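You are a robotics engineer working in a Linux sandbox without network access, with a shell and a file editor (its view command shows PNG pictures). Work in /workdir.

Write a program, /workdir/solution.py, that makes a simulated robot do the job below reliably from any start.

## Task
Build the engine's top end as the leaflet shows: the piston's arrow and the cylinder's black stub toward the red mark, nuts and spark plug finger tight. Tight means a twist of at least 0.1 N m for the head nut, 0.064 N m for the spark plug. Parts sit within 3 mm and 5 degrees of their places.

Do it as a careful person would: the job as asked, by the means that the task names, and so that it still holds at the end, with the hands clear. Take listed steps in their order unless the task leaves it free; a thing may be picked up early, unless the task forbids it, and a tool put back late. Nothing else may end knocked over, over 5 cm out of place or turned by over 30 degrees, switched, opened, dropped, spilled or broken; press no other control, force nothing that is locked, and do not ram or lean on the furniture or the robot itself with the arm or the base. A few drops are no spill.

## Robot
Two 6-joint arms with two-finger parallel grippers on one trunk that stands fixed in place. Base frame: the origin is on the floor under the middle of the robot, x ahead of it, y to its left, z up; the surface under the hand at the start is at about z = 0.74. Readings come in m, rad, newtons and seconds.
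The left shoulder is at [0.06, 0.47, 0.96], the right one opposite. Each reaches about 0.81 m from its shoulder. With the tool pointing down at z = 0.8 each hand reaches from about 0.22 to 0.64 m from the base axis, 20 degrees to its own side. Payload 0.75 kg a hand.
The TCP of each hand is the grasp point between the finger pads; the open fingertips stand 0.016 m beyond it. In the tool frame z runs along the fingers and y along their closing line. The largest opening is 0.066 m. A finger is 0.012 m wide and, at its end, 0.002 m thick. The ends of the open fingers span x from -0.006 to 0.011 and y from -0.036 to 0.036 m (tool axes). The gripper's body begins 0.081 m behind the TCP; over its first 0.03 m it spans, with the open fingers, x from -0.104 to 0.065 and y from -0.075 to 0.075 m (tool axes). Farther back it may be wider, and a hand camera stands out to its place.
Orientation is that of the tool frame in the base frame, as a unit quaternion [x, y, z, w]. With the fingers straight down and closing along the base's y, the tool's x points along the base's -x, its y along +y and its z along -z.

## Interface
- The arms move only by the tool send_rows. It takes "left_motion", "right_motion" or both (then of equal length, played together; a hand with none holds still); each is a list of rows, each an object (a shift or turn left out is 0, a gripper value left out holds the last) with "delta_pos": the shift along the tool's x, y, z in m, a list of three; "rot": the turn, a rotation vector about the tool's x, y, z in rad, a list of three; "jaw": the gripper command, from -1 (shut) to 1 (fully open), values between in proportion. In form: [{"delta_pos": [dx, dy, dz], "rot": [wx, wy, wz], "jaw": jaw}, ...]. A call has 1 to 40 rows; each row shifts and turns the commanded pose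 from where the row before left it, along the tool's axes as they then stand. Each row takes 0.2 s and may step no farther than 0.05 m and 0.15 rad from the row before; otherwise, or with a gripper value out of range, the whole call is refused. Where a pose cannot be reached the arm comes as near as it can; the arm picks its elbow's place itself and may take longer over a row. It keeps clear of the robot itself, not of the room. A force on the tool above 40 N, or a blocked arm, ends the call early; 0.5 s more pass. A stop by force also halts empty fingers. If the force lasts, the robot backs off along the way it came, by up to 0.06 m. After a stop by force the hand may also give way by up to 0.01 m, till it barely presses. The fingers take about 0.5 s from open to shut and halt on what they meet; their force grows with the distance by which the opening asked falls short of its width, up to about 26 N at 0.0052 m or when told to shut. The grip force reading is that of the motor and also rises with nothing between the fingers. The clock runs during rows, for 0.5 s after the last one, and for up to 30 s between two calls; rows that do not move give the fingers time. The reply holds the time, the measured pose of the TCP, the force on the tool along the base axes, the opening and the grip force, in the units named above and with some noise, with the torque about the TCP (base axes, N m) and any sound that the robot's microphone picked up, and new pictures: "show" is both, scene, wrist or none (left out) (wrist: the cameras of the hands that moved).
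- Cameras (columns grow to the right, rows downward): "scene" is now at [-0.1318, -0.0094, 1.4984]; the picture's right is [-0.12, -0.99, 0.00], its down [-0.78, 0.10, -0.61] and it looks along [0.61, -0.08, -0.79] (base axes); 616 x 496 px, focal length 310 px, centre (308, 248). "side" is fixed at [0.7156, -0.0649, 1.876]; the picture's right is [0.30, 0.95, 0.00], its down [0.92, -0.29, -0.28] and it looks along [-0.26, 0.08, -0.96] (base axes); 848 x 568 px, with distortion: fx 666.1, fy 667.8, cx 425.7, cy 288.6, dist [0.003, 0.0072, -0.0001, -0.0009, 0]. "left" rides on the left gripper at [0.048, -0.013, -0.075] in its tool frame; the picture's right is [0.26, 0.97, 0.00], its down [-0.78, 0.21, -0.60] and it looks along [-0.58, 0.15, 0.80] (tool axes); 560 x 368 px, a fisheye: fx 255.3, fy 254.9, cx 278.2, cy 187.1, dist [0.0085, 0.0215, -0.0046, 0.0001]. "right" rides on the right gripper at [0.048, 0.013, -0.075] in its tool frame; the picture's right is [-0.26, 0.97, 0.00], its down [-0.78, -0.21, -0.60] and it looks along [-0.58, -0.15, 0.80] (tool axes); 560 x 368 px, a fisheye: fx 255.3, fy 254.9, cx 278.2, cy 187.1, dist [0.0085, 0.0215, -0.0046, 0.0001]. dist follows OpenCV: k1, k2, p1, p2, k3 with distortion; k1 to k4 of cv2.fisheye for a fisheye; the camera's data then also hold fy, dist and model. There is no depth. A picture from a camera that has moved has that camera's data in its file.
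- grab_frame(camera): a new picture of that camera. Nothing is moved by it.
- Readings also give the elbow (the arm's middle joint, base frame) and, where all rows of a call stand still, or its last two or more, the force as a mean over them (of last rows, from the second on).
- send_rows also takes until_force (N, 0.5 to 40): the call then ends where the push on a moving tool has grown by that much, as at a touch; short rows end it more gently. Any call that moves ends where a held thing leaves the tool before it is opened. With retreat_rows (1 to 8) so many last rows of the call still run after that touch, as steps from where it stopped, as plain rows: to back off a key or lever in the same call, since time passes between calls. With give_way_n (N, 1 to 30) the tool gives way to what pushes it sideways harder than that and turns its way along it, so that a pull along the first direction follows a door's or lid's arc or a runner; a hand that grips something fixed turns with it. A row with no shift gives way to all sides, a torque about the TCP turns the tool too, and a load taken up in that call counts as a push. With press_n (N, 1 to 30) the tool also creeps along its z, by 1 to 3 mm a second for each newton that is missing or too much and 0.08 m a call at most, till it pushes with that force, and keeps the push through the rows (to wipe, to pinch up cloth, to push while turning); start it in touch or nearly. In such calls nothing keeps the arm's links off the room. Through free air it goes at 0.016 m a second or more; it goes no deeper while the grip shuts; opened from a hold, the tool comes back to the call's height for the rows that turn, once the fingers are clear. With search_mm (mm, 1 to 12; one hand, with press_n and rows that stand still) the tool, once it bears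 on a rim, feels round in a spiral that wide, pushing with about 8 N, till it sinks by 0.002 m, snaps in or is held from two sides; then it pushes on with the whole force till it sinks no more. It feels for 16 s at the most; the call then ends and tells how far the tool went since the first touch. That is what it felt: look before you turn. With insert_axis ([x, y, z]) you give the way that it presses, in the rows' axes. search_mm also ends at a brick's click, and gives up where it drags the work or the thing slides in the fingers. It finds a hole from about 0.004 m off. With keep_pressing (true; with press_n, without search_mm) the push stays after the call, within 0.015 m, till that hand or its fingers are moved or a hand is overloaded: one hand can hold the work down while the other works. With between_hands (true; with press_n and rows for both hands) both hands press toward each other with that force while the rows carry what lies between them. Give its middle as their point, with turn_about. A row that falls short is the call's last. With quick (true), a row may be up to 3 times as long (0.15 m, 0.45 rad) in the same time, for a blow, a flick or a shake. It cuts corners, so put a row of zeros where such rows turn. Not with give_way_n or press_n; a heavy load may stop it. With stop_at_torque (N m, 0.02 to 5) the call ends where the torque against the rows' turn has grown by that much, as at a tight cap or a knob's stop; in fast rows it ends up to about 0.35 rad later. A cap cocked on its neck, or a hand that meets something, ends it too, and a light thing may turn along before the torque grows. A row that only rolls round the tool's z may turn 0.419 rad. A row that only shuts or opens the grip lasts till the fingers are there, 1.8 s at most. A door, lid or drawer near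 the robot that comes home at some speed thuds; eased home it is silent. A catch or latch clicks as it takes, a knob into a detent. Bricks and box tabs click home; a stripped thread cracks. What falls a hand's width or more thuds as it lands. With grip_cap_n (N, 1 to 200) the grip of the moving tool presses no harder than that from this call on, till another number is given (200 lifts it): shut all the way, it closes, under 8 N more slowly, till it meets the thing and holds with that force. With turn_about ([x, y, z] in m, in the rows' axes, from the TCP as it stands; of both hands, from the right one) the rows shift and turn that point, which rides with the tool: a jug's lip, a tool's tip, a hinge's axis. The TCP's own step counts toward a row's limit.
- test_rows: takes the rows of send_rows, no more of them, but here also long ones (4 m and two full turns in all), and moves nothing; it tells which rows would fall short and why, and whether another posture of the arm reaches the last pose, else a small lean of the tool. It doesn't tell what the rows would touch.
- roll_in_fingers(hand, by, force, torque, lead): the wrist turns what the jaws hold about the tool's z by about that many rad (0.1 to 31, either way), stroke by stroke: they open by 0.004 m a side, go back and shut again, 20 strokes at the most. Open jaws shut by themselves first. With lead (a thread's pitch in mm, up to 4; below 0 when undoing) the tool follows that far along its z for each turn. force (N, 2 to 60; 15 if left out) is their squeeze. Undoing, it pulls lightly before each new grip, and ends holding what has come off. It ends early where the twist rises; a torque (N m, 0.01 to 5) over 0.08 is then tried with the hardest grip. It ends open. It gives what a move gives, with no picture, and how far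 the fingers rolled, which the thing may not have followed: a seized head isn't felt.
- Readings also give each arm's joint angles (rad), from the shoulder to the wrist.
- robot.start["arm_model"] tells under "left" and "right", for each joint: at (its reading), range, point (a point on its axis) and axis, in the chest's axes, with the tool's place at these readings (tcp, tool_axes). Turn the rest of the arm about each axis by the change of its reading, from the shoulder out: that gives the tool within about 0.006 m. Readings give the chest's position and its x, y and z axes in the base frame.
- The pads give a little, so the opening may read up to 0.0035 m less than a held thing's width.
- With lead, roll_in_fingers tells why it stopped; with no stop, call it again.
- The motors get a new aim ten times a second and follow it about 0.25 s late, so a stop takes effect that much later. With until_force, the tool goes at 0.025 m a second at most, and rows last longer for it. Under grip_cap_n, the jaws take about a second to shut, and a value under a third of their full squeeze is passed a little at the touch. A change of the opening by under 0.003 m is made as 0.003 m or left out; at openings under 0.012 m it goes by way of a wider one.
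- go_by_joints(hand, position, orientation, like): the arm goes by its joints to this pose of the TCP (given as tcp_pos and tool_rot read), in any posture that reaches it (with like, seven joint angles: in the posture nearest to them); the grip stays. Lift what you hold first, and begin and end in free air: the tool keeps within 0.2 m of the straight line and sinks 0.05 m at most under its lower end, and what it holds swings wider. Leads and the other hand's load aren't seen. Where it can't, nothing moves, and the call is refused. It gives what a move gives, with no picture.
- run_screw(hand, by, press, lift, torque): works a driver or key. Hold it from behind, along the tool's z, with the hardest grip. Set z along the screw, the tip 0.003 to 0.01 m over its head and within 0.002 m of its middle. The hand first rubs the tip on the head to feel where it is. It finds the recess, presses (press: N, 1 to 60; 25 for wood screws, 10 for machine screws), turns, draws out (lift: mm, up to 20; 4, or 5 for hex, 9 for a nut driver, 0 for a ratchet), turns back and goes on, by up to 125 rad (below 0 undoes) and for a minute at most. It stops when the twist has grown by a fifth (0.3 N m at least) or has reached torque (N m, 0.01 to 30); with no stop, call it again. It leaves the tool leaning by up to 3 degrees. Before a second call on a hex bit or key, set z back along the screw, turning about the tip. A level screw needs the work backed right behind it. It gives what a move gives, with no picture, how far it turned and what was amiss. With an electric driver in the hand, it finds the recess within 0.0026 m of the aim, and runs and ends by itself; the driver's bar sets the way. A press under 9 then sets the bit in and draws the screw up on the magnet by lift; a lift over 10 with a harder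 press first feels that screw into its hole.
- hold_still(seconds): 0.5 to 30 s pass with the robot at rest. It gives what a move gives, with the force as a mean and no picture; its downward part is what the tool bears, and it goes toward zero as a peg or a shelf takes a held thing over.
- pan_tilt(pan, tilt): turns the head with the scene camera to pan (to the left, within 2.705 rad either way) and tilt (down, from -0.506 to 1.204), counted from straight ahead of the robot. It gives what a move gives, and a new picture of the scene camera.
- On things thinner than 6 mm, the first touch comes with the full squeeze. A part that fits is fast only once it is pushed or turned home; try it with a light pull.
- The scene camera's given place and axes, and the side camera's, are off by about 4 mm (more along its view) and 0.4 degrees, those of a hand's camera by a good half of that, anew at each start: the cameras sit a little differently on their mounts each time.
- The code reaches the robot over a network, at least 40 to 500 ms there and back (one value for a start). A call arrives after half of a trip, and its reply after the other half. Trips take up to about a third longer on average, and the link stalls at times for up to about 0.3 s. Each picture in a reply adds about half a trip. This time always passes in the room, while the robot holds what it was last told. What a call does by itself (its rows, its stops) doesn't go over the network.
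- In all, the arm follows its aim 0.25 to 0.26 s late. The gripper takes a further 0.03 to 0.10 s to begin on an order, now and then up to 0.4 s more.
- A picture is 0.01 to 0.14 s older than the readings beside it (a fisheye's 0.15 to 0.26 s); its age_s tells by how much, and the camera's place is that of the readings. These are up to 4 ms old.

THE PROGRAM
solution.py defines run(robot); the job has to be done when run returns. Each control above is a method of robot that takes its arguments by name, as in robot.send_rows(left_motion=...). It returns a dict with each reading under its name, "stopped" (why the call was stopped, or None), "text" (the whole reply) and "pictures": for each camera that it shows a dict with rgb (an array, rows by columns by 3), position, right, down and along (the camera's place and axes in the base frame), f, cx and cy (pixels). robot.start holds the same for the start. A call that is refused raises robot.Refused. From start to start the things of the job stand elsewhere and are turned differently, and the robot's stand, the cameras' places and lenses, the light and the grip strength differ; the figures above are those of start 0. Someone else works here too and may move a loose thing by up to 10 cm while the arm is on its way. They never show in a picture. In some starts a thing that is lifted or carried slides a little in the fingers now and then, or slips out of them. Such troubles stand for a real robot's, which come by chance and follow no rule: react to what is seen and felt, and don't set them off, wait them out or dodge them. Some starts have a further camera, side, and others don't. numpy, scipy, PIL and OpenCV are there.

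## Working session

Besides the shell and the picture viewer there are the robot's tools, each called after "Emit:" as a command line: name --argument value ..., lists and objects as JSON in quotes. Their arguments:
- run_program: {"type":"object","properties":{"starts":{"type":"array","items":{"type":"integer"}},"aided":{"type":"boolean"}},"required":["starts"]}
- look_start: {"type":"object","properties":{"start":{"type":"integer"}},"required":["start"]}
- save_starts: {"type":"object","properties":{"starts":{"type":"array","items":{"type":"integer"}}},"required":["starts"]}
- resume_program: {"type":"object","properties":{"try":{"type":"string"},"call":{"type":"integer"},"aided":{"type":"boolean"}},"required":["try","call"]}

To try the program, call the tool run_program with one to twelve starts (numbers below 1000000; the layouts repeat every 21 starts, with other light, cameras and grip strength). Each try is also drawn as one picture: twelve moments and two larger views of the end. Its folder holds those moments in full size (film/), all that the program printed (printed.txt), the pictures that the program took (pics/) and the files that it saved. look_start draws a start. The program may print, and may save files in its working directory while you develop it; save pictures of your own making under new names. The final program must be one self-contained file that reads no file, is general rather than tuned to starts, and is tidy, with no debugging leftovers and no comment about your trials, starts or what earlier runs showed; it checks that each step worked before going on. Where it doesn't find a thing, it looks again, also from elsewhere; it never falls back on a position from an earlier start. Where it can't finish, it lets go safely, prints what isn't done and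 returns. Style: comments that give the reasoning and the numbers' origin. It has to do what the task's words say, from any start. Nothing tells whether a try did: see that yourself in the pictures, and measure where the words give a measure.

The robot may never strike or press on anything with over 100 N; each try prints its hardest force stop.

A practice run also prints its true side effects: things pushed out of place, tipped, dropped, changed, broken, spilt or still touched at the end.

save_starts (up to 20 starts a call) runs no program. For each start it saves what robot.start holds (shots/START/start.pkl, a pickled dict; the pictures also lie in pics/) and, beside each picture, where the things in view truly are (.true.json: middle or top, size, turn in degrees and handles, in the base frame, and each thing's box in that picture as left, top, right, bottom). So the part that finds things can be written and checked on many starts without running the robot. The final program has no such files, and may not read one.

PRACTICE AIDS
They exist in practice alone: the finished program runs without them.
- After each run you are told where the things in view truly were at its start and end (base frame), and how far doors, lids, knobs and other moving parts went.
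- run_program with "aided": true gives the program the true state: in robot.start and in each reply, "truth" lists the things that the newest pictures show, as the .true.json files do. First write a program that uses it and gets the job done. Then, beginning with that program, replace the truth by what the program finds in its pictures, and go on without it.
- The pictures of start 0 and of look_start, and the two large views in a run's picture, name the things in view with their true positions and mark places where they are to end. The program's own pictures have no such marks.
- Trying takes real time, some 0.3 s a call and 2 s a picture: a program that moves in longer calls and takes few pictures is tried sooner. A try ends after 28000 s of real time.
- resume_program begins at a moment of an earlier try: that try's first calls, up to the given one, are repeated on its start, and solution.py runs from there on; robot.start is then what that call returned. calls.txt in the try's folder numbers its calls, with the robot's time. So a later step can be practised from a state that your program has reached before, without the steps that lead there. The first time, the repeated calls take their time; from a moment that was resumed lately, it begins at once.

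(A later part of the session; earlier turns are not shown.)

```bash
cd /workdir; cat src/d_parts.py src/e_arm.py src/f_belief.py src/g_motion.py
```

```text
# ----------------------------------------------------------------------------------------------
# The work.  All sizes were measured in the hands' pictures, in mm.  The engine's frame stands on
# the table under the middle of its plate, with x toward the red mark.  A part's frame is that
# which it has on the engine, with the origin in the middle of its underside.
# ----------------------------------------------------------------------------------------------

TABLE = 0.74
PLATE, BOARD = 8.0, 10.0                    # thickness of the engine's plate and of a parts board
DECK, EYE, STUD_TOP = 92.2, 125.3, 172.8    # heights of the deck, the rod's eye and the studs' ends
STUDS = [(26.0 * a, 20.5 * b) for a in (1, -1) for b in (1, -1)]
SHEET = 1.2                                 # thickness of a gasket
PIN_HOLE = 16.0                             # height of the pin's hole in the piston
OUTLINE = box(80, 58, 6.6)                  # shared by the deck, the gaskets, cylinder and head
UNDER = pose(R=rx(np.pi))
DOWN = np.diag([-1.0, 1, -1])               # the tool with its fingers down, closing along y


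def pierced(shape, z, hole, dark):
    for stud in STUDS:
        shape.mark(ring(hole, 24, stud), z, dark=dark)
    return shape


def engine_shape():
    s = Shape().prism(box(190, 140), 0, PLATE, edges='tbo', dark=1)
    s.mark(np.array([[61.7, -22.9], [91, 0], [61.7, 22.9]]), 8.2, dark=0)
    for a, b in np.sign(STUDS):
        s.mark(ring(16.5, 24, (83 * a, 58 * b)), 9.3, dark=-1)
    s.prism(box(104, 46), PLATE, 22, edges='')
    s.prism(ring(80, 12), -29, 29, pose((0, 0, 48)) @ ALONG_Y, edges='')
    s.prism(ring(30, 12), -39, 39, pose((0, 0, 48)) @ ALONG_Y, edges='')
    s.prism(ring(13, 12), -54, 54, pose((0, 0, 48)) @ ALONG_Y, edges='')
    s.prism(box(80.4, 58.3, 6.8), 45, DECK, edges='t', dark=-1).mark(ring(36.3), DECK)
    for stud in STUDS:
        s.prism(ring(7.2, 32, stud), DECK, STUD_TOP - 2, edges='s')
        s.prism(ring(7.2, 32, stud), STUD_TOP - 2, STUD_TOP, edges='tso', taper=0.65)
    eye = pose((0, 0, EYE)) @ ALONG_Y
    s.prism(ring(17.2), -6, 6, eye).mark(ring(11.3), 6, eye, 0).mark(ring(11.3), 6, eye @ UNDER, 0)
    return s.prism(box(10.2, 5.8), DECK, EYE - 8, edges='s').done()


def gasket_shape(bore):
    s = Shape().prism(OUTLINE, 0, SHEET, edges='t').mark(ring(bore), SHEET, dark=0)
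    return pierced(s, SHEET, 8.8, 0).done()


def piston_shape():
    s = Shape().prism(ring(35.4), 0, 31.6, edges='bs')
    for side in (ALONG_Y, inv(ALONG_Y)):
        s.mark(ring(10.4, 24), 17.3, pose((0, 0, PIN_HOLE)) @ side)
    s.prism(ring(35.4), 31.6, 34, edges='tbs', taper=0.92)
    arrow = [(13, 0), (1.7, 8), (1.7, 2.5), (-11.4, 2.5), (-11.4, -2.5), (1.7, -2.5), (1.7, -8)]
    return s.mark(np.array(arrow), 34).done()


def pin_shape():
    """Unlike the other parts it has its origin in its middle, and its axis along x."""
    s = Shape().prism(ring(9.9, 32), -14.4, 14.4, ALONG_X, edges='s')
    for end in (ALONG_X, inv(ALONG_X)):
        s.prism(ring(9.9, 32), 14.4, 16, end, edges='tbso', taper=0.66).mark(ring(5.3, 24), 16, end)
    return s.done()


def cylinder_shape():
    s = pierced(Shape().prism(OUTLINE, 0, 54).mark(ring(35.5), 54), 54, 8.4, 1)
    return s.prism(ring(21, 24), 40, 50, pose((0, 0, 20.5)) @ ALONG_X, edges='ts').done()


def head_shape():
    s = pierced(Shape().prism(OUTLINE, 0, 14), 14, 8.4, 1)
    s.prism(ring(22.2), 14, 20.5).mark(ring(10.4), 20.5)
    for x in (-26, 26):
        for y in (-6.9, 0, 6.9):
            s.prism(box(25.5, 1.4, at=(x, y)), 14, 22.2, edges='tso')
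    return s.done()


def nut_shape():
    s = Shape().prism(ring(16.6, 32), 0, 1, edges='bso').mark(ring(7.8, 24), 0, UNDER)
    s.prism(ring(16.6, 32), 1, 3.2, edges='', taper=0.78).prism(hexagon(12.8), 2.9, 15.4)
    return s.prism(hexagon(12.8), 15.4, 16, edges='', taper=0.87).mark(hexagon(7.5), 16).done()


def plug_shape():
    s = Shape().prism(ring(9.4, 24), 0, 10.2, edges='bs').prism(ring(15.2, 24), 10.2, 15.6, edges='bs')
    s.prism(hexagon(16), 15.6, 26.8).prism(ring(13, 24), 26.8, 52.8, edges='ts', taper=0.82)
    return s.prism(ring(4, 24), 52.8, 62, edges='tso').done()


def board_shape(pin_rest):
    """A parts board with the two blocks under its gasket, and the pin's rest or the plug's ring."""
    s = Shape().prism(box(230, 210), 0, BOARD, edges='t')
    for x in (-90, -30):
        s.prism(box(12, 36, at=(x, -55)), BOARD, 22, edges='')
    if pin_rest:
        return s.prism(box(16, 18.5, at=(60, -52)), BOARD, 23.5, edges='').done()
    return s.prism(ring(22, 12, (60, 55)), BOARD, 26, edges='').done()


ENGINE, PIN_BOARD, PLUG_BOARD = engine_shape(), board_shape(True), board_shape(False)


# The hand, in the tool's frame.  The fingers' inner faces lean, so that they pinch at their tips.
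FINGER = np.array([[8.39, 16.46], [-1.54, 16.13], [-25.8, -51], [19.7, -41]])       # x and z
KNUCKLE = np.array([[19, -37], [-26, -45], [-28.5, -52], [-19, -80], [18, -80], [26, -52]])
TIP = np.array([3.4, 0, 16.3]) * MM
FULL_OPENING = 0.066


def finger_faces(z):
    """How far a finger's inner and outer face stand off the half opening, at this z."""
    return -0.035 + 0.101 * (17 - z), 1.42 + 0.446 * (17 - z)


@lru_cache(maxsize=32)
def hand_shape(opening_mm):
    s = Shape()
    for side in (-1, 1):
        for outline, faces, edges in ((FINGER, finger_faces(FINGER[:, 1]), 'tbso'),
                                      (KNUCKLE, np.outer([6.5, 26], np.ones(6)), '')):
            s.block(*(np.c_[outline[:, 0], side * (opening_mm / 2 + y), outline[:, 1]]
                      for y in faces), edges=edges)
    s.prism(box(56, 150), -112, -81, edges='').prism(box(60, 64), -225, -112, edges='')
    s.prism(box(76, 46, at=(-66, 0)), -135, -81, edges='')
    return s.prism(box(30, 50, at=(50, 0)), -115, -81, edges='').done()


def hand_balls():
    """Balls (x, y, z, radius, finger) that fill the hand; finger is -1 or 1, and 0 for its body."""
    balls = []
    for z in (16, 14, 11.5, 8.5, 5, 1, -4, -10, -17, -25, -34):
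        inner, outer = finger_faces(z)
        x0, x1 = (np.interp(-z, -FINGER[k, 1], FINGER[k, 0]) for k in ([1, 2], [0, 3]))
        r = (outer - inner) / 2
        row = [(x, inner + r, min(z, 16.3 - r), r) for x in np.linspace(x0 + r, x1 - r, 4 if z > 0 else 3)]
        row += [(x, inner, z, 0) for x in (x0, x1)]
        balls += [(x, side * y, z, r, side) for x, y, z, r in row for side in (-1, 1)]
    balls += [(x, side * 16, z, 12, side) for x in (-16, 0, 15) for z in (-49, -68) for side in (-1, 1)]
    balls += [(x, y, -97, 17, 0) for x in (-12, 12) for y in (-60, -36, -12, 12, 36, 60)]
    balls += [(x, y, -100, 19, 0) for x in (-87, -66) for y in (-8, 8)]
    balls += [(-80, 0, -120, 22, 0), (-45, 0, -118, 16, 0), (42, 0, -108, 16, 0)]
    balls += [(53, y, -84, 14, 0) for y in (-13, 13)]
    balls += [(0, 0, z, 36, 0) for z in (-138, -168, -200)]
    return np.array(balls, float) * [MM, MM, MM, MM, 1]


HAND_BALLS = hand_balls()


def grips(points, azimuths, pitches, bite, width, cost=0.0):
    """Grips in a part's frame: fingers down on a point, pitched about their closing line, then
    turned about the part's z.  The fingertips go `bite` mm beyond the point."""
    pad = pose(bite * MM * Z - TIP)
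    return [(pose(np.array(point) * MM, rz(a * DEG) @ ry(-p * DEG) @ DOWN) @ pad, width * MM, cost)
            for point in points for a in azimuths for p in pitches]


class Kind:
    """What is known of a kind of part: its shape, the turns that leave it the same, the force in N
    to hold it with, and its grips (tool pose, width between the fingers, and how poor it is)."""

    def __init__(self, name, shape, turns, squeeze, *grips):
        self.name, self.shape, self.turns, self.squeeze = name, shape, pose(R=turns), squeeze
        self.grips, self.widths, self.costs = map(np.array, zip(*sum(grips, [])))
        self.openings = np.minimum(self.widths + 0.014, FULL_OPENING)
        points = np.vstack([shape.corners, shape.point])
        self.skin = points[np.unique(np.rint(points / 0.012), axis=0, return_index=True)[1]]


def folds(count):
    return rz(np.arange(count) * 2 * np.pi / count)


PITCHES, ALL_PITCHES = range(-35, 56, 5), range(-130, 131, 10)
SHEET_GRIPS = [grips([(x, 0, SHEET / 2)], (0, 180), PITCHES, 4, 58, (x / 20) ** 2) for x in (-24, -12, 0, 12, 24)]
BASE_GASKET = Kind('base gasket', gasket_shape(37.8), folds(2), 10, *SHEET_GRIPS)
HEAD_GASKET = Kind('head gasket', gasket_shape(36.5), folds(2), 10, *SHEET_GRIPS)
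PISTON = Kind('piston', piston_shape(), folds(1), 200,
              grips([(0, 0, 28.5)], range(0, 360, 10), range(-20, 66, 5), 2.5, 35.4))
PIN = Kind('pin', pin_shape(), np.vstack(folds(2)[:, None] @ rx(np.arange(0, 360, 15) * DEG)), 200,
           grips([(-11, 0, 0), (11, 0, 0)], (0, 180), range(-35, 66, 5), 2.5, 10))
CYLINDER = Kind('cylinder', cylinder_shape(), folds(1), 200,
                grips([(0, 0, 45)], (0, 180), PITCHES, 10, 58),
                grips([(-28.9, 0, 47), (28.9, 0, 47)], (90, 270), PITCHES, 4, 22.2, 3.0))
HEAD = Kind('head', head_shape(), folds(2), 200,
            *(grips([(x, 0, 9)], (0, 180), PITCHES, 3, 58, (x / 10) ** 2) for x in (-10, 0, 10)),
            grips([(0, 0, 19.5)], (-40, -25, 25, 40, 140, 155, 205, 220), PITCHES, 0, 22.2, 3.0))
NUT = Kind('nut', nut_shape(), folds(6), 200,
           grips([(0, 0, 11)], range(0, 360, 60), ALL_PITCHES, 2, 13),
           grips([(0, 0, 10)], range(30, 360, 60), ALL_PITCHES, 2, 15, 2.0))
PLUG = Kind('plug', plug_shape(), folds(6), 200,
            grips([(0, 0, 22)], range(0, 360, 60), ALL_PITCHES, 2.5, 16),
            grips([(0, 0, 22)], range(30, 360, 60), ALL_PITCHES, 2.5, 18.5, 2.0))

# ----------------------------------------------------------------------------------------------
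# The arms' geometry, from robot.start["arm_model"].  Joints: waist, shoulder, elbow, forearm roll,
# wrist pitch and wrist roll; the left arm's readings are mirrored to match the right's.
# ----------------------------------------------------------------------------------------------

SHOULDER = {'left': np.array([0.06, 0.47, 0.96]), 'right': np.array([0.06, -0.47, 0.96])}
MIRROR = {'left': np.array([-1, 1, 1, -1, 1, -1]), 'right': np.ones(6)}
UPPER_ARM, KINK = np.hypot(0.3, 0.05955), np.arctan2(0.05955, 0.3)
FOREARM, WRIST_TO_TCP = 0.3, 0.1997


def links(side, q):
    """Poses of the upper arm (at the shoulder), forearm (at the elbow) and tool, for any many q."""
    q = np.moveaxis(q, -1, 0)
    upper, fore = rz(q[0]) @ ry(q[1] + KINK), rz(q[0]) @ ry(q[1] + q[2])
    elbow = SHOULDER[side] + upper[..., 2] * UPPER_ARM
    R = fore @ rz(q[3]) @ ry(q[4]) @ rz(q[5])
    tcp = elbow + fore[..., 2] * FOREARM + R[..., 2] * WRIST_TO_TCP
    return pose(SHOULDER[side], upper), pose(elbow, fore), pose(tcp, R)


def tool_pose(side, q):
    return links(side, q)[2]


def joint_slopes(side, q, point=None):
    """How a point on the tool shifts, and the tool turns, for each joint (6 x 6, base axes)."""
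    upper, fore, tool = links(side, q)
    wrist = tool[:3, 3] - tool[:3, 2] * WRIST_TO_TCP
    axes = np.array([Z, upper[:3, 1], upper[:3, 1], fore[:3, 2],
                     fore[:3, :3] @ rz(q[3]) @ Y, tool[:3, 2]])
    origins = np.array([upper[:3, 3], upper[:3, 3], fore[:3, 3], wrist, wrist, wrist])
    return np.c_[np.cross(axes, (tool[:3, 3] if point is None else point) - origins), axes].T


def joints_for(side, T, like=np.zeros(6)):
    """Joint angles for tool poses, with the wrist as in `like`; out of reach the elbow is straight."""
    w = T[..., :3, 3] - T[..., :3, 2] * WRIST_TO_TCP - SHOULDER[side]
    cosine = ((w * w).sum(-1) - UPPER_ARM ** 2 - FOREARM ** 2) / (2 * UPPER_ARM * FOREARM)
    bend = np.arccos(np.clip(cosine, -1, 1))
    waist = np.arctan2(w[..., 1], w[..., 0])
    lean = (np.arctan2(np.hypot(w[..., 0], w[..., 1]), w[..., 2])
            - np.arctan2(FOREARM * np.sin(bend), UPPER_ARM + FOREARM * np.cos(bend)))
    M = (rz(waist) @ ry(lean + bend)).swapaxes(-1, -2) @ T[..., :3, :3]
    roll = np.arctan2(M[..., 1, 2], M[..., 0, 2])
    flip = np.abs(wrap(roll - like[..., 3])) > np.pi / 2
    return np.stack([waist, lean - KINK, bend + KINK, wrap(roll + np.pi * flip),
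                     np.arccos(np.clip(M[..., 2, 2], -1, 1)) * np.where(flip, -1, 1),
                     wrap(np.arctan2(M[..., 2, 1], -M[..., 2, 0]) + np.pi * flip)], -1)


def strain(q):
    """What a posture costs: nothing in the middle of the joints' ranges, infinite beyond them.

    The elbow keeps 0.25 rad from straight, for the controller stops just short of that; the
    shoulder doesn't lean back to the stand; a straight wrist makes both rolls spin.  A stretched
    arm follows its command badly, and its friction reads as a large force.
    """
    room = np.stack([q[..., 2] - KINK - 0.25, 2.75 - q[..., 2], q[..., 1] + 0.4, 1.2 - q[..., 1],
                     2.9 - np.abs(q[..., 3]), 2.05 - q[..., 4], 1.7 + q[..., 4],
                     2.9 - np.abs(q[..., 5]), 1.75 - np.abs(q[..., 0])], -1)
    cost = (np.maximum(1 - room / 0.4, 0) ** 2).sum(-1) + 0.05 * np.abs(q[..., 3]) ** 2
    cost += 2 * np.maximum(1 - np.abs(q[..., 4]) / 0.45, 0) ** 2
    cost += 3 * np.maximum(1 - room[..., 0] / 0.8, 0) ** 2
    return np.where(room.min(-1) < 0, np.inf, cost)


def gravity_torques(side, q):
    """On each joint, N m; the links' masses are rough, for a fitted factor goes with them."""
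    _, fore, tool = links(side, q)
    elbow, tcp = fore[:3, 3], tool[:3, 3]
    masses = [((SHOULDER[side] + elbow) / 2, 0.9, 2), (elbow + fore[:3, 2] * FOREARM / 2, 0.6, 3),
              (tcp - tool[:3, 2] * 0.12, 0.9, 6)]
    return sum(-9.81 * kg * joint_slopes(side, q, point)[2] * (np.arange(6) < carried_by)
               for point, kg, carried_by in masses)

# ----------------------------------------------------------------------------------------------
# What is believed: one Kalman filter over the errors of the arms, the cameras' mounts and the
# poses of all things.  Each fit of a shape to a picture is a measurement of it, so that every
# look at the engine also tells more of where the hand truly is.
# ----------------------------------------------------------------------------------------------

class Belief:
    def __init__(self):
        self.P, self.members = np.zeros((0, 0)), []

    def enrol(self, member, cov):
        member.slot = slice(len(self.P), len(self.P) + len(cov))
        self.P = np.pad(self.P, (0, len(cov)))
        self.members.append(member)
        self.forget(member, cov)

    def forget(self, member, cov):
        self.P[member.slot], self.P[:, member.slot] = 0, 0
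        self.P[member.slot, member.slot] = cov

    def relative(self, viewer, frame):
        """The pose of a frame as seen from another, and how it depends on the filter's state."""
        M = inv(viewer.T) @ frame.T
        return M, frame.slopes(len(self.P)) - adjoint(inv(M)) @ viewer.slopes(len(self.P))

    def doubt_between(self, viewer, frame):
        J = self.relative(viewer, frame)[1]
        return J @ self.P @ J.T

    def update(self, J, before, change, after):
        """A measurement moved the quantity J x by `change`, and took its doubt from before to after."""
        gain = np.linalg.solve(before, J @ self.P).T
        self.P -= gain @ (before - after) @ gain.T
        self.P = (self.P + self.P.T) / 2
        step = gain @ change
        for member in self.members:
            member.absorb(step[member.slot])

    def tell(self, frame, rows, misses, sigmas):
        """Measures some components of a frame's change of pose directly."""
        J = np.asarray(rows) @ frame.slopes(len(self.P))
        own = J @ self.P @ J.T
        self.update(J, own + np.diag(np.square(sigmas)), np.asarray(misses), np.zeros_like(own))


class Frame:
    """A doubtful pose that stands in the room or rides on a parent frame."""

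    def __init__(self, belief, local, cov, parent=None):
        self.belief, self.local, self.parent = belief, local, parent
        belief.enrol(self, cov)

    @property
    def T(self):
        return self.local if self.parent is None else self.parent.T @ self.local

    def slopes(self, size):
        J = np.zeros((6, size))
        if self.parent is not None:
            J = adjoint(inv(self.local)) @ self.parent.slopes(size)
        J[:, self.slot] += np.eye(6)
        return J

    def absorb(self, change):
        self.local = nudged(self.local, change)

    def set(self, local, cov, parent=None):
        self.local, self.parent = local, parent
        self.belief.forget(self, cov)

    def loosen(self, cov):
        self.belief.P[self.slot, self.slot] += cov


class Thing(Frame):
    def __init__(self, belief, shape, local, cov, kind=None):
        super().__init__(belief, local, cov)
        self.shape, self.kind = shape, kind

    @property
    def middle(self):
        return carry(self.T, self.shape.middle)

# ----------------------------------------------------------------------------------------------
# Moving an arm.  Its true joint angles are those read, plus a fixed offset, plus a sag that grows
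# with the torque of gravity, plus a slop that changes as it travels.  Friction holds each joint
# until its command is ahead by a certain play, so the command leads on the side that it moves to.
# ----------------------------------------------------------------------------------------------

OFFSET = np.array([1.5, 1.5, 1.5, 2.5, 2.0, 3.0]) * DEG     # the tool is off by 2 to 6 degrees
SAG = np.array([0.0, 2.0, 5.0, 5.0, 5.0, 0.0]) * 1e-3       # rad per N m; mean and spread alike
SLOP = np.array([0.7, 0.9, 1.3, 2.5, 2.2, 3.0]) * 1e-3      # rad, what the other two leave over
SLOP_TRAVEL = 0.3                                           # rad of travel in which it is renewed
PLAY = np.array([2.0, 5.5, 6.5, 5.0, 4.0, 3.5]) * 1e-3      # rad to either side, and for the
PLAY_BY_LOAD = np.array([0, 1.7, 0, 0, 0, 0]) * 1e-3        # shoulder more for each N m it bears
STIFFNESS = np.array([150.0, 110, 250, 35, 60, 12])         # N m per rad, from the torque readings
ROW_LIMITS = np.array([0.048, 0.145])                       # m and rad, just under the interface's
GENTLE = 0.08       # share of those limits at which the arm stops without overshooting
LINK = Shape().prism(box(76, 76), -30, 300, edges='').done()


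class Trouble(Exception):
    """A step that didn't work; it may be tried anew."""


class Stopped(Trouble):
    """The robot itself ended a move."""


class Arm:
    def __init__(self, belief, side, start):
        self.belief, self.side = belief, side
        self.error = np.r_[np.zeros(6), SAG * 0.7, np.zeros(6)]
        belief.enrol(self, np.diag(np.r_[OFFSET, SAG + 1e-6, SLOP] ** 2))
        self.held, self.width, self.q = None, 0.0, None
        self.read(start)
        self.lead = np.array([0, -0.008, 0, 0, 0, 0])       # the arm rests a little below its command
        self.halt()
        self.lens = View(start['pictures'][side])
        mount = inv(tool_pose(side, self.q)) @ self.lens.told
        self.camera = Frame(belief, mount, doubt(2.5, 0.3), self)
        self.lens.blank(self.lens.covered([(hand_shape(66), inv(mount))], 0.004))

    def read(self, reply):
        """Takes in the readings.  The joints read in steps of 1.5 mrad but the TCP and the elbow
        to 0.1 mm, so all are fitted together."""
        side = self.side
        coarse = np.array(reply[side + '_joint angles'])[[0, 1, 3, 4, 5, 6]] * MIRROR[side]
        _, fore, tool = links(side, coarse)
        R = Rotation.from_quat(reply[side + '_tool_rot']).as_matrix()
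        misses = np.r_[reply[side + '_tcp_pos'] - tool[:3, 3], turn_of(R @ tool[:3, :3].T),
                       reply[side + '_elbow'] - fore[:3, 3], np.zeros(6)]
        elbow = joint_slopes(side, coarse, fore[:3, 3])[:3] * (np.arange(6) < 2)
        slopes = np.vstack([joint_slopes(side, coarse), elbow, np.eye(6)])
        weights = 1 / np.repeat([0.1e-3, 0.8e-3, 0.1e-3, 0.55e-3], [3, 3, 3, 6])
        q = coarse + np.linalg.lstsq(slopes * weights[:, None], misses * weights, rcond=None)[0]
        if self.q is not None:
            self._renew_slop(np.exp(-norm(q - self.q) / SLOP_TRAVEL / 2))
        self.q, self.gravity = q, gravity_torques(side, q)
        self.opening = reply[side + '_grip_width']
        self.torque = np.array(reply[side + '_ft_torque'])
        self._pose = None

    def _renew_slop(self, kept):
        P, i = self.belief.P, np.arange(self.slot.stop - 6, self.slot.stop)
        P[i] *= kept
        P[:, i] *= kept
        P[i, i] += SLOP ** 2 * (1 - kept ** 2)
        self.error[12:] *= kept

    @property
    def bias(self):
        return self.error[:6] + self.error[6:12] * self.gravity + self.error[12:]

    @property
    def true_q(self):
        return self.q + self.bias

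    @property
    def T(self):
        if self._pose is None:
            self._pose = tool_pose(self.side, self.true_q)
        return self._pose

    def slopes(self, size):
        own = adjoint(pose(R=self.T[:3, :3].T)) @ joint_slopes(self.side, self.true_q)
        J = np.zeros((6, size))
        J[:, self.slot] = np.c_[own, own * self.gravity, own]
        return J

    def absorb(self, change):
        self.error, self._pose = self.error + change, None

    @property
    def shape(self):
        return hand_shape(round(self.opening / MM, 1))

    def body(self, q=None):
        """The arm as shapes with their poses, to keep clear of and to look past."""
        upper, fore, tool = links(self.side, self.true_q if q is None else q)
        return [(self.shape, tool), (LINK, fore), (LINK, upper)]

    def strain(self, q):
        return strain(q - self.error[:6])

    def halt(self):
        """Takes note that the command now lies where the arm is."""
        self.aim, self.meant, self.way = self.q.copy(), self.true_q, np.zeros(6)

    def play(self, q):
        return PLAY + PLAY_BY_LOAD * np.abs(gravity_torques(self.side, q))

    def rows_to(self, aim, pace):
        """Rows that take the command to these joint angles, at a share of the top speed."""
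        count = 1
        while True:
            poses = tool_pose(self.side, np.linspace(self.aim, aim, count + 1))
            steps = np.array([change_between(a, b) for a, b in zip(poses, poses[1:])])
            sizes = np.linalg.norm(steps.reshape(-1, 2, 3), axis=2) / ROW_LIMITS
            size = max(sizes.max(), np.abs(aim - self.aim).max() / count / 0.2) / pace
            if size <= 1:
                self.aim = aim
                return [{'delta_pos': s[:3].tolist(), 'rot': s[3:].tolist()} for s in steps]
            count = max(count + 1, int(count * size))

    def rows_along(self, path, pace, force=np.zeros(3)):
        """Rows that take the true joints along a path, pressing with a force (N, base axes).

        Where joints turn round, a row of its own takes up most of their play first, so that all
        set out together.
        """
        rows, ahead = [], self.lead - self.bias
        ahead += joint_slopes(self.side, path[-1])[:3].T @ force / STIFFNESS
        for goal in path:
            way = np.where(np.abs(goal - self.meant) > 0.2e-3, np.sign(goal - self.meant), self.way)
            play = self.play(goal)
            if (np.abs(way - self.way) * play).max() > 0.012:
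                rows += self.rows_to(self.meant + ahead + (0.85 * way + 0.15 * self.way) * play,
                                     max(pace, 2 * GENTLE))
            rows += self.rows_to(goal + ahead + way * play, pace)
            self.meant, self.way = goal, way
        return rows
```

```bash
cd /workdir; cat src/h_rig.py src/k_find.py
```

```text
# ----------------------------------------------------------------------------------------------
# The robot as a whole: moves that keep clear of all that is known, and looks that keep it known.
# ----------------------------------------------------------------------------------------------

STAND = Shape().prism(box(600, 1400, at=(-115, 0)), 0, 838, edges='')      # the robot's own table
for _y in (-470, 470):
    STAND.prism(ring(190, 12, (60, _y)), 838, 990, edges='')
STAND.done()
FAR = 0.03                  # clearances beyond this aren't told apart
FIT_FLOOR = doubt(0.15, 0.15)       # what the shapes' own errors leave of any fit
RANDOM = np.random.default_rng(0)


def jaw_value(opening):
    return float(np.clip(2 * opening / FULL_OPENING - 1, -1, 1))


def cheapest(costs, count):
    return np.argsort(costs)[:min(np.isfinite(costs).sum(), count)]


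def clearance(side, q, opening, obstacles, load=None, limit=FAR):
    """For each of many postures: the least gap between the arm, with the points `load` of what it
    holds (in the tool's frame), and the table or the obstacles."""
    _, fore, tool = links(side, q)
    load = np.zeros((0, 3)) if load is None else load
    hand = HAND_BALLS[:, :3] + np.multiply.outer(opening / 2, np.outer(HAND_BALLS[:, 4], Y))
    points = np.concatenate([carry(tool, hand), carry(tool, load),
                             carry(fore, np.outer([0.05, 0.12, 0.19, 0.25], Z))], 1)
    radii = np.r_[HAND_BALLS[:, 3], np.zeros(len(load)), [0.04] * 4]
    gaps = np.minimum(points[..., 2] - TABLE - radii, limit)
    low, high = points.min(1) - limit - 0.04, points.max(1) + limit + 0.04
    for shape, T in obstacles:
        corners = carry(T, shape.corners)
        k = np.flatnonzero(((high > corners.min(0)) & (low < corners.max(0))).all(1))
        local, grown = carry(inv(T), points[k]), (radii + limit)[:, None]
        i, j = np.nonzero(((local > shape.low - grown) & (local < shape.high + grown)).all(2))
        for few in (radii[j] < 0.008, radii[j] >= 0.008):
            a, b = i[few], j[few]
            if len(a):
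                gap = shape.distance(local[a, b], limit + radii[b].max()) - radii[b]
                gaps[k[a], b] = np.minimum(gaps[k[a], b], gap)
    return gaps.min(1)


class Rig:
    def __init__(self, robot):
        self.robot, self.belief = robot, Belief()
        self.left, self.right = self.arms = [Arm(self.belief, s, robot.start) for s in SHOULDER]
        self.things, self.room = [], [(STAND, np.eye(4))]

    def other(self, arm):
        return self.left if arm is self.right else self.right

    # -- Talking to the robot --------------------------------------------------------------------

    def send(self, rows, **options):
        """Plays rows, given for each arm; a stop takes the command back to where the arm is."""
        longest = max(map(len, rows.values()))
        for first in range(0, longest, 40):
            motions = {arm.side + '_motion': (r + [{}] * (longest - len(r)))[first:first + 40]
                       for arm, r in rows.items()}
            reply = self.robot.send_rows(**motions, **options)
            for arm in self.arms:
                arm.read(reply)
            if reply['stopped']:
                for arm in rows:
                    arm.halt()
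                raise Stopped(reply['stopped'])
        return reply

    def jaw(self, arm, opening, squeeze=200):
        self.send({arm: [{'jaw': jaw_value(opening)}]}, grip_cap_n=squeeze)

    def line(self, arm, goal):
        """Joint angles along the straight line to a pose, from where the tool is meant to be."""
        start = tool_pose(arm.side, arm.meant)
        change = change_between(start, goal)
        count = int(max(norm(change[:3]), norm(change[3:]) * 0.15) / 0.0075) + 1
        path = [arm.meant]
        for share in np.arange(1, count + 1) / count:
            path.append(joints_for(arm.side, between(start, goal, share), path[-1]))
        if np.abs(np.diff(path, axis=0)).max() > 0.6 or path[-1][2] < KINK + 0.1:
            raise Trouble('the line is out of reach')
        return path[1:]

    def slide(self, arm, goal, force=np.zeros(3), pace=GENTLE):
        self.send({arm: arm.rows_along(self.line(arm, goal), pace, force) + [{}]})

    def relax(self, arm):
        """Sets the command where the arm is, so that it won't spring when the fingers open."""
        arm.meant, arm.way = arm.true_q, np.zeros(6)
        self.send({arm: arm.rows_to(arm.q + arm.lead, 2 * GENTLE)})

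    def settle(self, arm, goal, toward, within=0.6 * MM, point=TIP, tries=6):
        """Brings a point of the tool to its goal in free air, ready to go on `toward` a direction.

        Each try is a run-up of 6 mm along that direction, so the joints' play is always taken up
        alike; what is left of the miss then tells by how much the command has to lead.
        """
        *path, back = self.line(arm, shifted(goal, -0.006 * toward))
        q = joints_for(arm.side, goal, back)
        beyond = back - np.where(q > back, 1, -1) * (0.003 + 0.3 * arm.play(q))
        rows = arm.rows_along(path, 2 * GENTLE) if path else []
        for gain in [1.0] + [0.7] * (tries - 1):
            rows += arm.rows_along([beyond, back], 2 * GENTLE) + arm.rows_along([q], GENTLE)
            self.send({arm: rows + [{}] * 2})
            rows, miss = [], carry(goal, point) - carry(arm.T, point)
            if norm(miss - 0.6 * toward * (miss @ toward)) < within:
                return True
            # A turn of under half a degree does no harm and isn't worth upsetting the wrist for.
            twist = turn_of(goal[:3, :3] @ arm.T[:3, :3].T)
            twist -= unit(twist) * min(norm(twist), 0.008)
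            step = np.linalg.solve(joint_slopes(arm.side, q, carry(arm.T, point)), np.r_[miss, twist])
            arm.lead = np.clip(arm.lead + gain * step, -0.045, 0.045)
        return False

    # -- Finding a way ---------------------------------------------------------------------------

    def obstacles(self, arm, but=(), other_arm=True):
        found = [(t.shape, t.T) for t in self.things if t not in but and t is not arm.held]
        return found + self.room + (self.other(arm).body() if other_arm else [])

    def gaps(self, arm, q, opening=None):
        load = None if arm.held is None else carry(arm.held.local, arm.held.kind.skin)
        return clearance(arm.side, q, arm.opening if opening is None else opening,
                         self.obstacles(arm), load)

    def waypoints(self, arm, ends, extra):
        """Postures drawn back and raised from both ends of a way, and random ones about those."""
        lifts = [(back, up) for back in (0, 0.05, 0.11) for up in (0, 0.05, 0.12)][1:]
        nodes = [joints_for(arm.side, shifted(tool_pose(arm.side, q), up * Z) @ pose(-back * Z), q)
                 for q in ends for back, up in lifts]
        nodes += [q + lift * np.array([0, -1, bend, 0, 1 - bend, 0])
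                  for q in ends for lift in (0.12, 0.3, 0.55) for bend in (0.0, 1.0)]
        nodes = np.array(nodes + [self.home(arm)])
        a, b = nodes[RANDOM.integers(len(nodes), size=(2, extra))]
        nodes = np.vstack([nodes, a + (b - a) * RANDOM.random((extra, 6)) ** 2
                           + RANDOM.normal(0, 0.12, (extra, 6))])
        nodes = nodes[arm.strain(nodes) < 3]
        return nodes[self.gaps(arm, nodes) > 0.01]

    def route(self, arm, goal):
        """The shortest clear way by the joints.  It keeps 25 mm clear, or less if it must; near its
        ends the gap need only grow as the way goes on."""
        ends = np.array([arm.true_q, goal])
        end_gaps, end_places = self.gaps(arm, ends), tool_pose(arm.side, ends)[:, :3, 3]
        for margin, extra in ((0.025, 40), (0.016, 120), (0.01, 250)):
            nodes = np.vstack([ends, self.waypoints(arm, ends, extra)])
            lengths = np.linalg.norm((nodes[:, None] - nodes) * [0.5, 0.5, 0.4, 0.15, 0.2, 0.1], axis=2)
            costs, checked = lengths + 0.03, set()
            while len(checked) < 3 * extra:
                before = dijkstra(costs, indices=1, return_predecessors=True)[1]
                if before[0] < 0:
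                    break
                way = [0]
                while way[-1] != 1:
                    way.append(before[way[-1]])
                new = [edge for edge in zip(way, way[1:]) if edge not in checked]
                if not new:
                    return nodes[way[1:]]
                for a, b in new:
                    checked.add((a, b))
                    q = np.linspace(nodes[a], nodes[b], int(lengths[a, b] / 0.012) + 2)
                    gone = np.linalg.norm(tool_pose(arm.side, q)[:, None, :3, 3] - end_places, axis=2)
                    needed = np.minimum((end_gaps - 0.001 + 8 * margin * gone).min(1), margin)
                    if (self.gaps(arm, q) < needed).any():
                        costs[a, b] = costs[b, a] = np.inf
                        break
            note('route fails at', margin, arm.side, ends, end_gaps)  #D
        raise Trouble('no clear way for the %s arm' % arm.side)

    def travel(self, arm, goal):
        """Goes to joint angles; a still row at each corner keeps the arm from cutting it."""
        rows = []
        for q in self.route(arm, goal):
            rows += arm.rows_along([q], 1.0 if arm.held is None else 0.7) + [{}]
        self.send({arm: rows})

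    def home(self, arm):
        """Above its own side of the table, where the arm hides little from the head's camera."""
        y = SHOULDER[arm.side][1]
        return joints_for(arm.side, pose((0.36, 0.9 * y, 1.02), ry(-0.3) @ DOWN))

    # -- Looking ---------------------------------------------------------------------------------

    def shoot(self, *arms):
        """Pictures from these hands; a still row lets the arms come to rest first."""
        pictures = self.send({arm: [{}] for arm in arms}, show='wrist')['pictures']
        views = [View(pictures[arm.side]) for arm in arms]
        for arm, view in zip(arms, views):
            view.camera = arm.camera
            if arm.held is None and arm.opening > 0.03:
                self.track(view, arm, 0.55)
        return views

    def arrange(self, view, but=None):
        """Tells a picture where its camera is now believed to be, and what may hide things in it."""
        view.T, view.covers = view.camera.T, []
        bodies = [(t.shape, t.T) for t in self.things if t is not but]
        bodies += [body for arm in self.arms for body in arm.body()[(arm is but):]]
        for shape, T in bodies:
            if shape is not LINK or view.camera.parent is None:
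                view.covers.append((shape, inv(view.T) @ T))

    def measure(self, view, frame):
        """Fits a frame's shape to a picture, about where it is believed to be; changes nothing."""
        self.arrange(view, frame)
        shape = frame.shape
        M, J = self.belief.relative(view.camera, frame)
        cov = J @ self.belief.P @ J.T + FIT_FLOOR
        i = view.edges(shape, M)[0]
        if len(i) < 12:
            return Fit(M, cov, 0.0, len(i))
        view.keep_covers_near(carry(M, shape.middle), shape.radius + 0.02)
        changes = RANDOM.multivariate_normal(np.zeros(6), cov, 40)
        guesses = [nudged(M, change) for change in changes]
        points = shape.point[i[::len(i) // 12]]
        moves = np.array([view.pixel(carry(T, points)) for T in guesses]) - view.pixel(carry(M, points))
        slide, warp = moves.mean(1).std(0).max(), (moves - moves.mean(1, keepdims=True)).std()
        starts = [M]
        if slide > 1.3 or warp > 1.3:
            guesses = [M] + guesses[:int(2 * warp ** 2)]
            starts += [T for _, T in view.scan(shape, guesses, min(int(3 * slide + 2), 70))[:3]]
        fits = [view.fit(shape, T, cov, M, 2.3) for T in starts]
        for fit in fits:
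            change = change_between(M, fit.T)
            fit.surprise = float(np.sqrt(change @ np.linalg.solve(cov, change)))
        return max(fits, key=lambda fit: fit.score - 0.004 * fit.surprise ** 2)

    def accept(self, view, frame, fit):
        M, J = self.belief.relative(view.camera, frame)
        self.belief.update(J, J @ self.belief.P @ J.T + FIT_FLOOR, change_between(M, fit.T), fit.cov)

    def track(self, view, frame, least=0.4):
        """Measures a frame and takes that in, if the shape fits and is where it could be."""
        fit = self.measure(view, frame)
        fit.good = fit.count >= 12 and fit.score > least and fit.surprise < 5.5
        if fit.good:
            self.accept(view, frame, fit)
        return fit

    def vantage(self, arm, points, distance, slope, unlike=(), avoid=()):
        """The cost and the joint angles of the best look at these points with the hand's camera:
        from about this slope, not along the rays `unlike`, and clear of the bodies `avoid` too."""
        middle, mount = points.mean(0), arm.camera.local
        radial = heading(middle - SHOULDER[arm.side])
        R = np.array([rz(radial + a * DEG) @ ry(-p * DEG) @ DOWN
                      for a in range(-135, 136, 15) for p in range(-30, 61, 10)])
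        reach = np.repeat([1.0, 1.25, 1.6], len(R))
        R = np.tile(R, (3, 1, 1))
        rays = R @ unit(TIP - 0.004 * X - mount[:3, 3])         # between the fingertips
        eyes = middle - rays * distance * reach[:, None]
        q = joints_for(arm.side, pose(eyes - R @ mount[:3, 3], R))
        cost = arm.strain(q) + 3 * (reach - 1) + 2 * (np.arcsin(-rays[:, 2]) - slope) ** 2
        cost += 0.15 * np.linalg.norm(q - arm.true_q, axis=1)
        for direction in unlike:
            cost += 16 * np.maximum(rays @ direction - 0.5, 0) ** 2
        order = cheapest(cost, 500)
        order = order[self.gaps(arm, q[order]) > 0.018]
        order = order[clearance(arm.side, q[order], arm.opening, avoid) > 0.025][:50]
        if not len(order):
            return np.inf, None
        blocking = [(shape, inv(T)) for shape, T in self.obstacles(arm) + list(avoid)[:1]]
        for k in order:
            hidden = np.any([shape.hides(carry(back, eyes[k]), carry(back, points), -0.5 * MM)
                             for shape, back in blocking], axis=0)
            cost[k] += 6 * hidden.mean()
        best = order[np.argmin(cost[order])]
        return cost[best], q[best]

# ----------------------------------------------------------------------------------------------
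# Finding things.
# ----------------------------------------------------------------------------------------------

def blobs(mask, least):
    """The pixels of each connected patch that has at least so many."""
    count, labels, stats, _ = cv2.connectedComponentsWithStats(mask.astype(np.uint8))
    return [np.argwhere(labels == k)[:, ::-1] for k in range(1, count) if stats[k, 4] >= least]


def flat_doubt(mm, deg):
    """Of a thing that stands flat on the table."""
    return doubt(np.array([mm, mm, 0.3]), np.array([0.1, 0.1, deg]))


class Finder(Rig):
    def overview(self):
        view = View(self.robot.grab_frame(camera='scene')['pictures']['scene'])
        # The head's camera is told to about 4 mm (more along its view) and 0.4 degrees.
        if self.head_camera is None:
            self.head_camera = Frame(self.belief, view.told, doubt(np.array([4, 4, 8]), 0.45))
        view.camera = self.head_camera
        self.arrange(view)
        return view

    def find_engine(self, view):
        """By its red mark: the plate is tried all round each red patch."""
        red, green, blue = np.moveaxis(view.soft, 2, 0)
        fits = []
        for pixels in blobs((red > 1.9 * green) & (green < 1.45 * blue) & (red > 60), 6):
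            mark = view.on_level(pixels.mean(0), TABLE + PLATE * MM)
            if 0.25 < mark[0] < 0.75 and abs(mark[1]) < 0.5:
                guesses = inv(view.T) @ pose(mark, rz(np.arange(0, 360, 6) * DEG)) @ pose((-0.0715, 0, -0.008))
                fits += [view.fit(ENGINE, T, flat_doubt(10, 5), width=1.7)
                         for _, T in view.scan(ENGINE, guesses, 2, 0)[:3]]
        best = max(fits, key=lambda fit: fit.score * min(fit.count, 150), default=None)
        if best is None or best.score < 0.4:
            raise Trouble("the engine isn't to be seen")
        T = view.T @ best.T
        self.engine = Thing(self.belief, ENGINE, pose((*T[:2, 3], TABLE), rz(heading(T[:3, 0]))),
                            flat_doubt(12, 3))
        self.things.append(self.engine)
        self.track(view, self.engine, 0.35)

    def calibrate(self, arm):
        """Looks at the engine from several sides, which shows the errors of the arm's joints."""
        target = carry(self.engine.T, np.array([(*stud, z) for stud in STUDS for z in (20, 100, 170)]) * MM)
        rays, good = [], 0
        for distance, slope in ((0.3, 50), (0.24, 35), (0.24, 65), (0.22, 45), (0.3, 55), (0.26, 40)):
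            cost, q = self.vantage(arm, target, distance, slope * DEG, rays)
            if np.isinf(cost):
                continue
            self.travel(arm, q)
            view, = self.shoot(arm)
            rays.append(view.camera.T[:3, 2])
            good += self.track(view, self.engine).good
            self.glance(view)
            if good == 4:
                return
        if good < 2:
            raise Trouble("the %s hand's camera doesn't make out the engine" % arm.side)

    def glance(self, view):
        pass

    def park(self, arm):
        if norm(arm.true_q - self.home(arm)) > 0.1:
            self.travel(arm, self.home(arm))

    def cover(self, arm, q, cells, blocking=()):
        """How well, from 0 to 1, the hand's camera sees each cell of the table from each posture."""
        cameras = tool_pose(arm.side, q) @ arm.camera.local
        local = carry(inv(cameras), cells)
        distance = np.linalg.norm(local, axis=2)
        # Up to 0.3 m a nut is 14 pixels wide; under 40 degrees things hide each other.
        quality = np.clip((0.42 - distance) / 0.12, 0, 1) * arm.lens.shows(arm.lens.pixel(local))
        quality *= cameras[:, None, 2, 3] - TABLE > np.sin(40 * DEG) * distance
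        for shape, T in blocking:
            for row, camera in zip(quality, cameras):
                row[shape.hides(carry(inv(T), camera[:3, 3]), carry(inv(T), cells), 0.004)] = 0
        return quality

    def sweep(self, cells, wanted):
        """Yields pictures of the table, each from where most of what is still wanted is in sight."""
        outlooks = {}
        for arm in self.arms:
            if arm.held is None:
                places = [np.array([x, y, TABLE + 0.2]) for x in np.arange(0.22, 0.66, 0.07)
                          for y in np.arange(-0.54, 0.5, 0.08)]
                q = joints_for(arm.side, np.array([
                    pose(p, rz(heading(p - SHOULDER[arm.side]) + a * DEG) @ ry(-pitch * DEG) @ DOWN)
                    for p in places for a in (-50, 0, 50) for pitch in (-10, 15, 35)]))
                q = q[arm.strain(q) < 2.5]
                q = q[clearance(arm.side, q, FULL_OPENING, self.obstacles(arm, other_arm=False)) > 0.025]
                outlooks[arm] = q, self.cover(arm, q, cells)
        last = None
        while True:
            options = []
            for arm, (q, quality) in outlooks.items():
                few = np.argsort(-quality @ wanted)[:30]
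                seen = self.cover(arm, q[few], cells, [(t.shape, t.T) for t in self.things if t.shape.high[2] > 0.03])
                quality[few] = np.minimum(quality[few], seen)
                gains = quality[few] @ wanted * (1 if arm is last else 0.6)
                options += [(gain, arm, k, row) for gain, k, row in zip(gains, few, seen)]
            _, last, k, seen = max(options, key=lambda option: option[0])
            self.park(self.other(last))
            if last.opening < FULL_OPENING - 0.004:
                self.jaw(last, FULL_OPENING)
            self.travel(last, outlooks[last][0][k])
            wanted *= 1 - 0.85 * seen
            outlooks[last][1][k] *= 0.3
            yield self.shoot(last)[0]

    def inspect(self, thing):
        """Two close looks from different sides, by the hand that gets the better look."""
        points, distance = carry(thing.T, thing.kind.skin), 0.115 + thing.shape.radius
        arm = min(self.arms, key=lambda a: self.vantage(a, points, distance, 55 * DEG)[0]
                  + 4 * norm(thing.middle - SHOULDER[a.side]))
        self.park(self.other(arm))
        if arm.opening < 0.04:
            self.jaw(arm, FULL_OPENING)
        rays, good = [], 0
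        for slope in (55, 40, 65, 45):
            cost, q = self.vantage(arm, carry(thing.T, thing.kind.skin), distance, slope * DEG, rays)
            if good == 2 or np.isinf(cost):
                break
            self.travel(arm, q)
            view, = self.shoot(arm)
            rays.append(unit(thing.middle - view.camera.T[:3, 3]))
            good += self.track(view, thing).good
        if not good:
            raise Trouble("the %s isn't where it was" % thing.kind.name)
```

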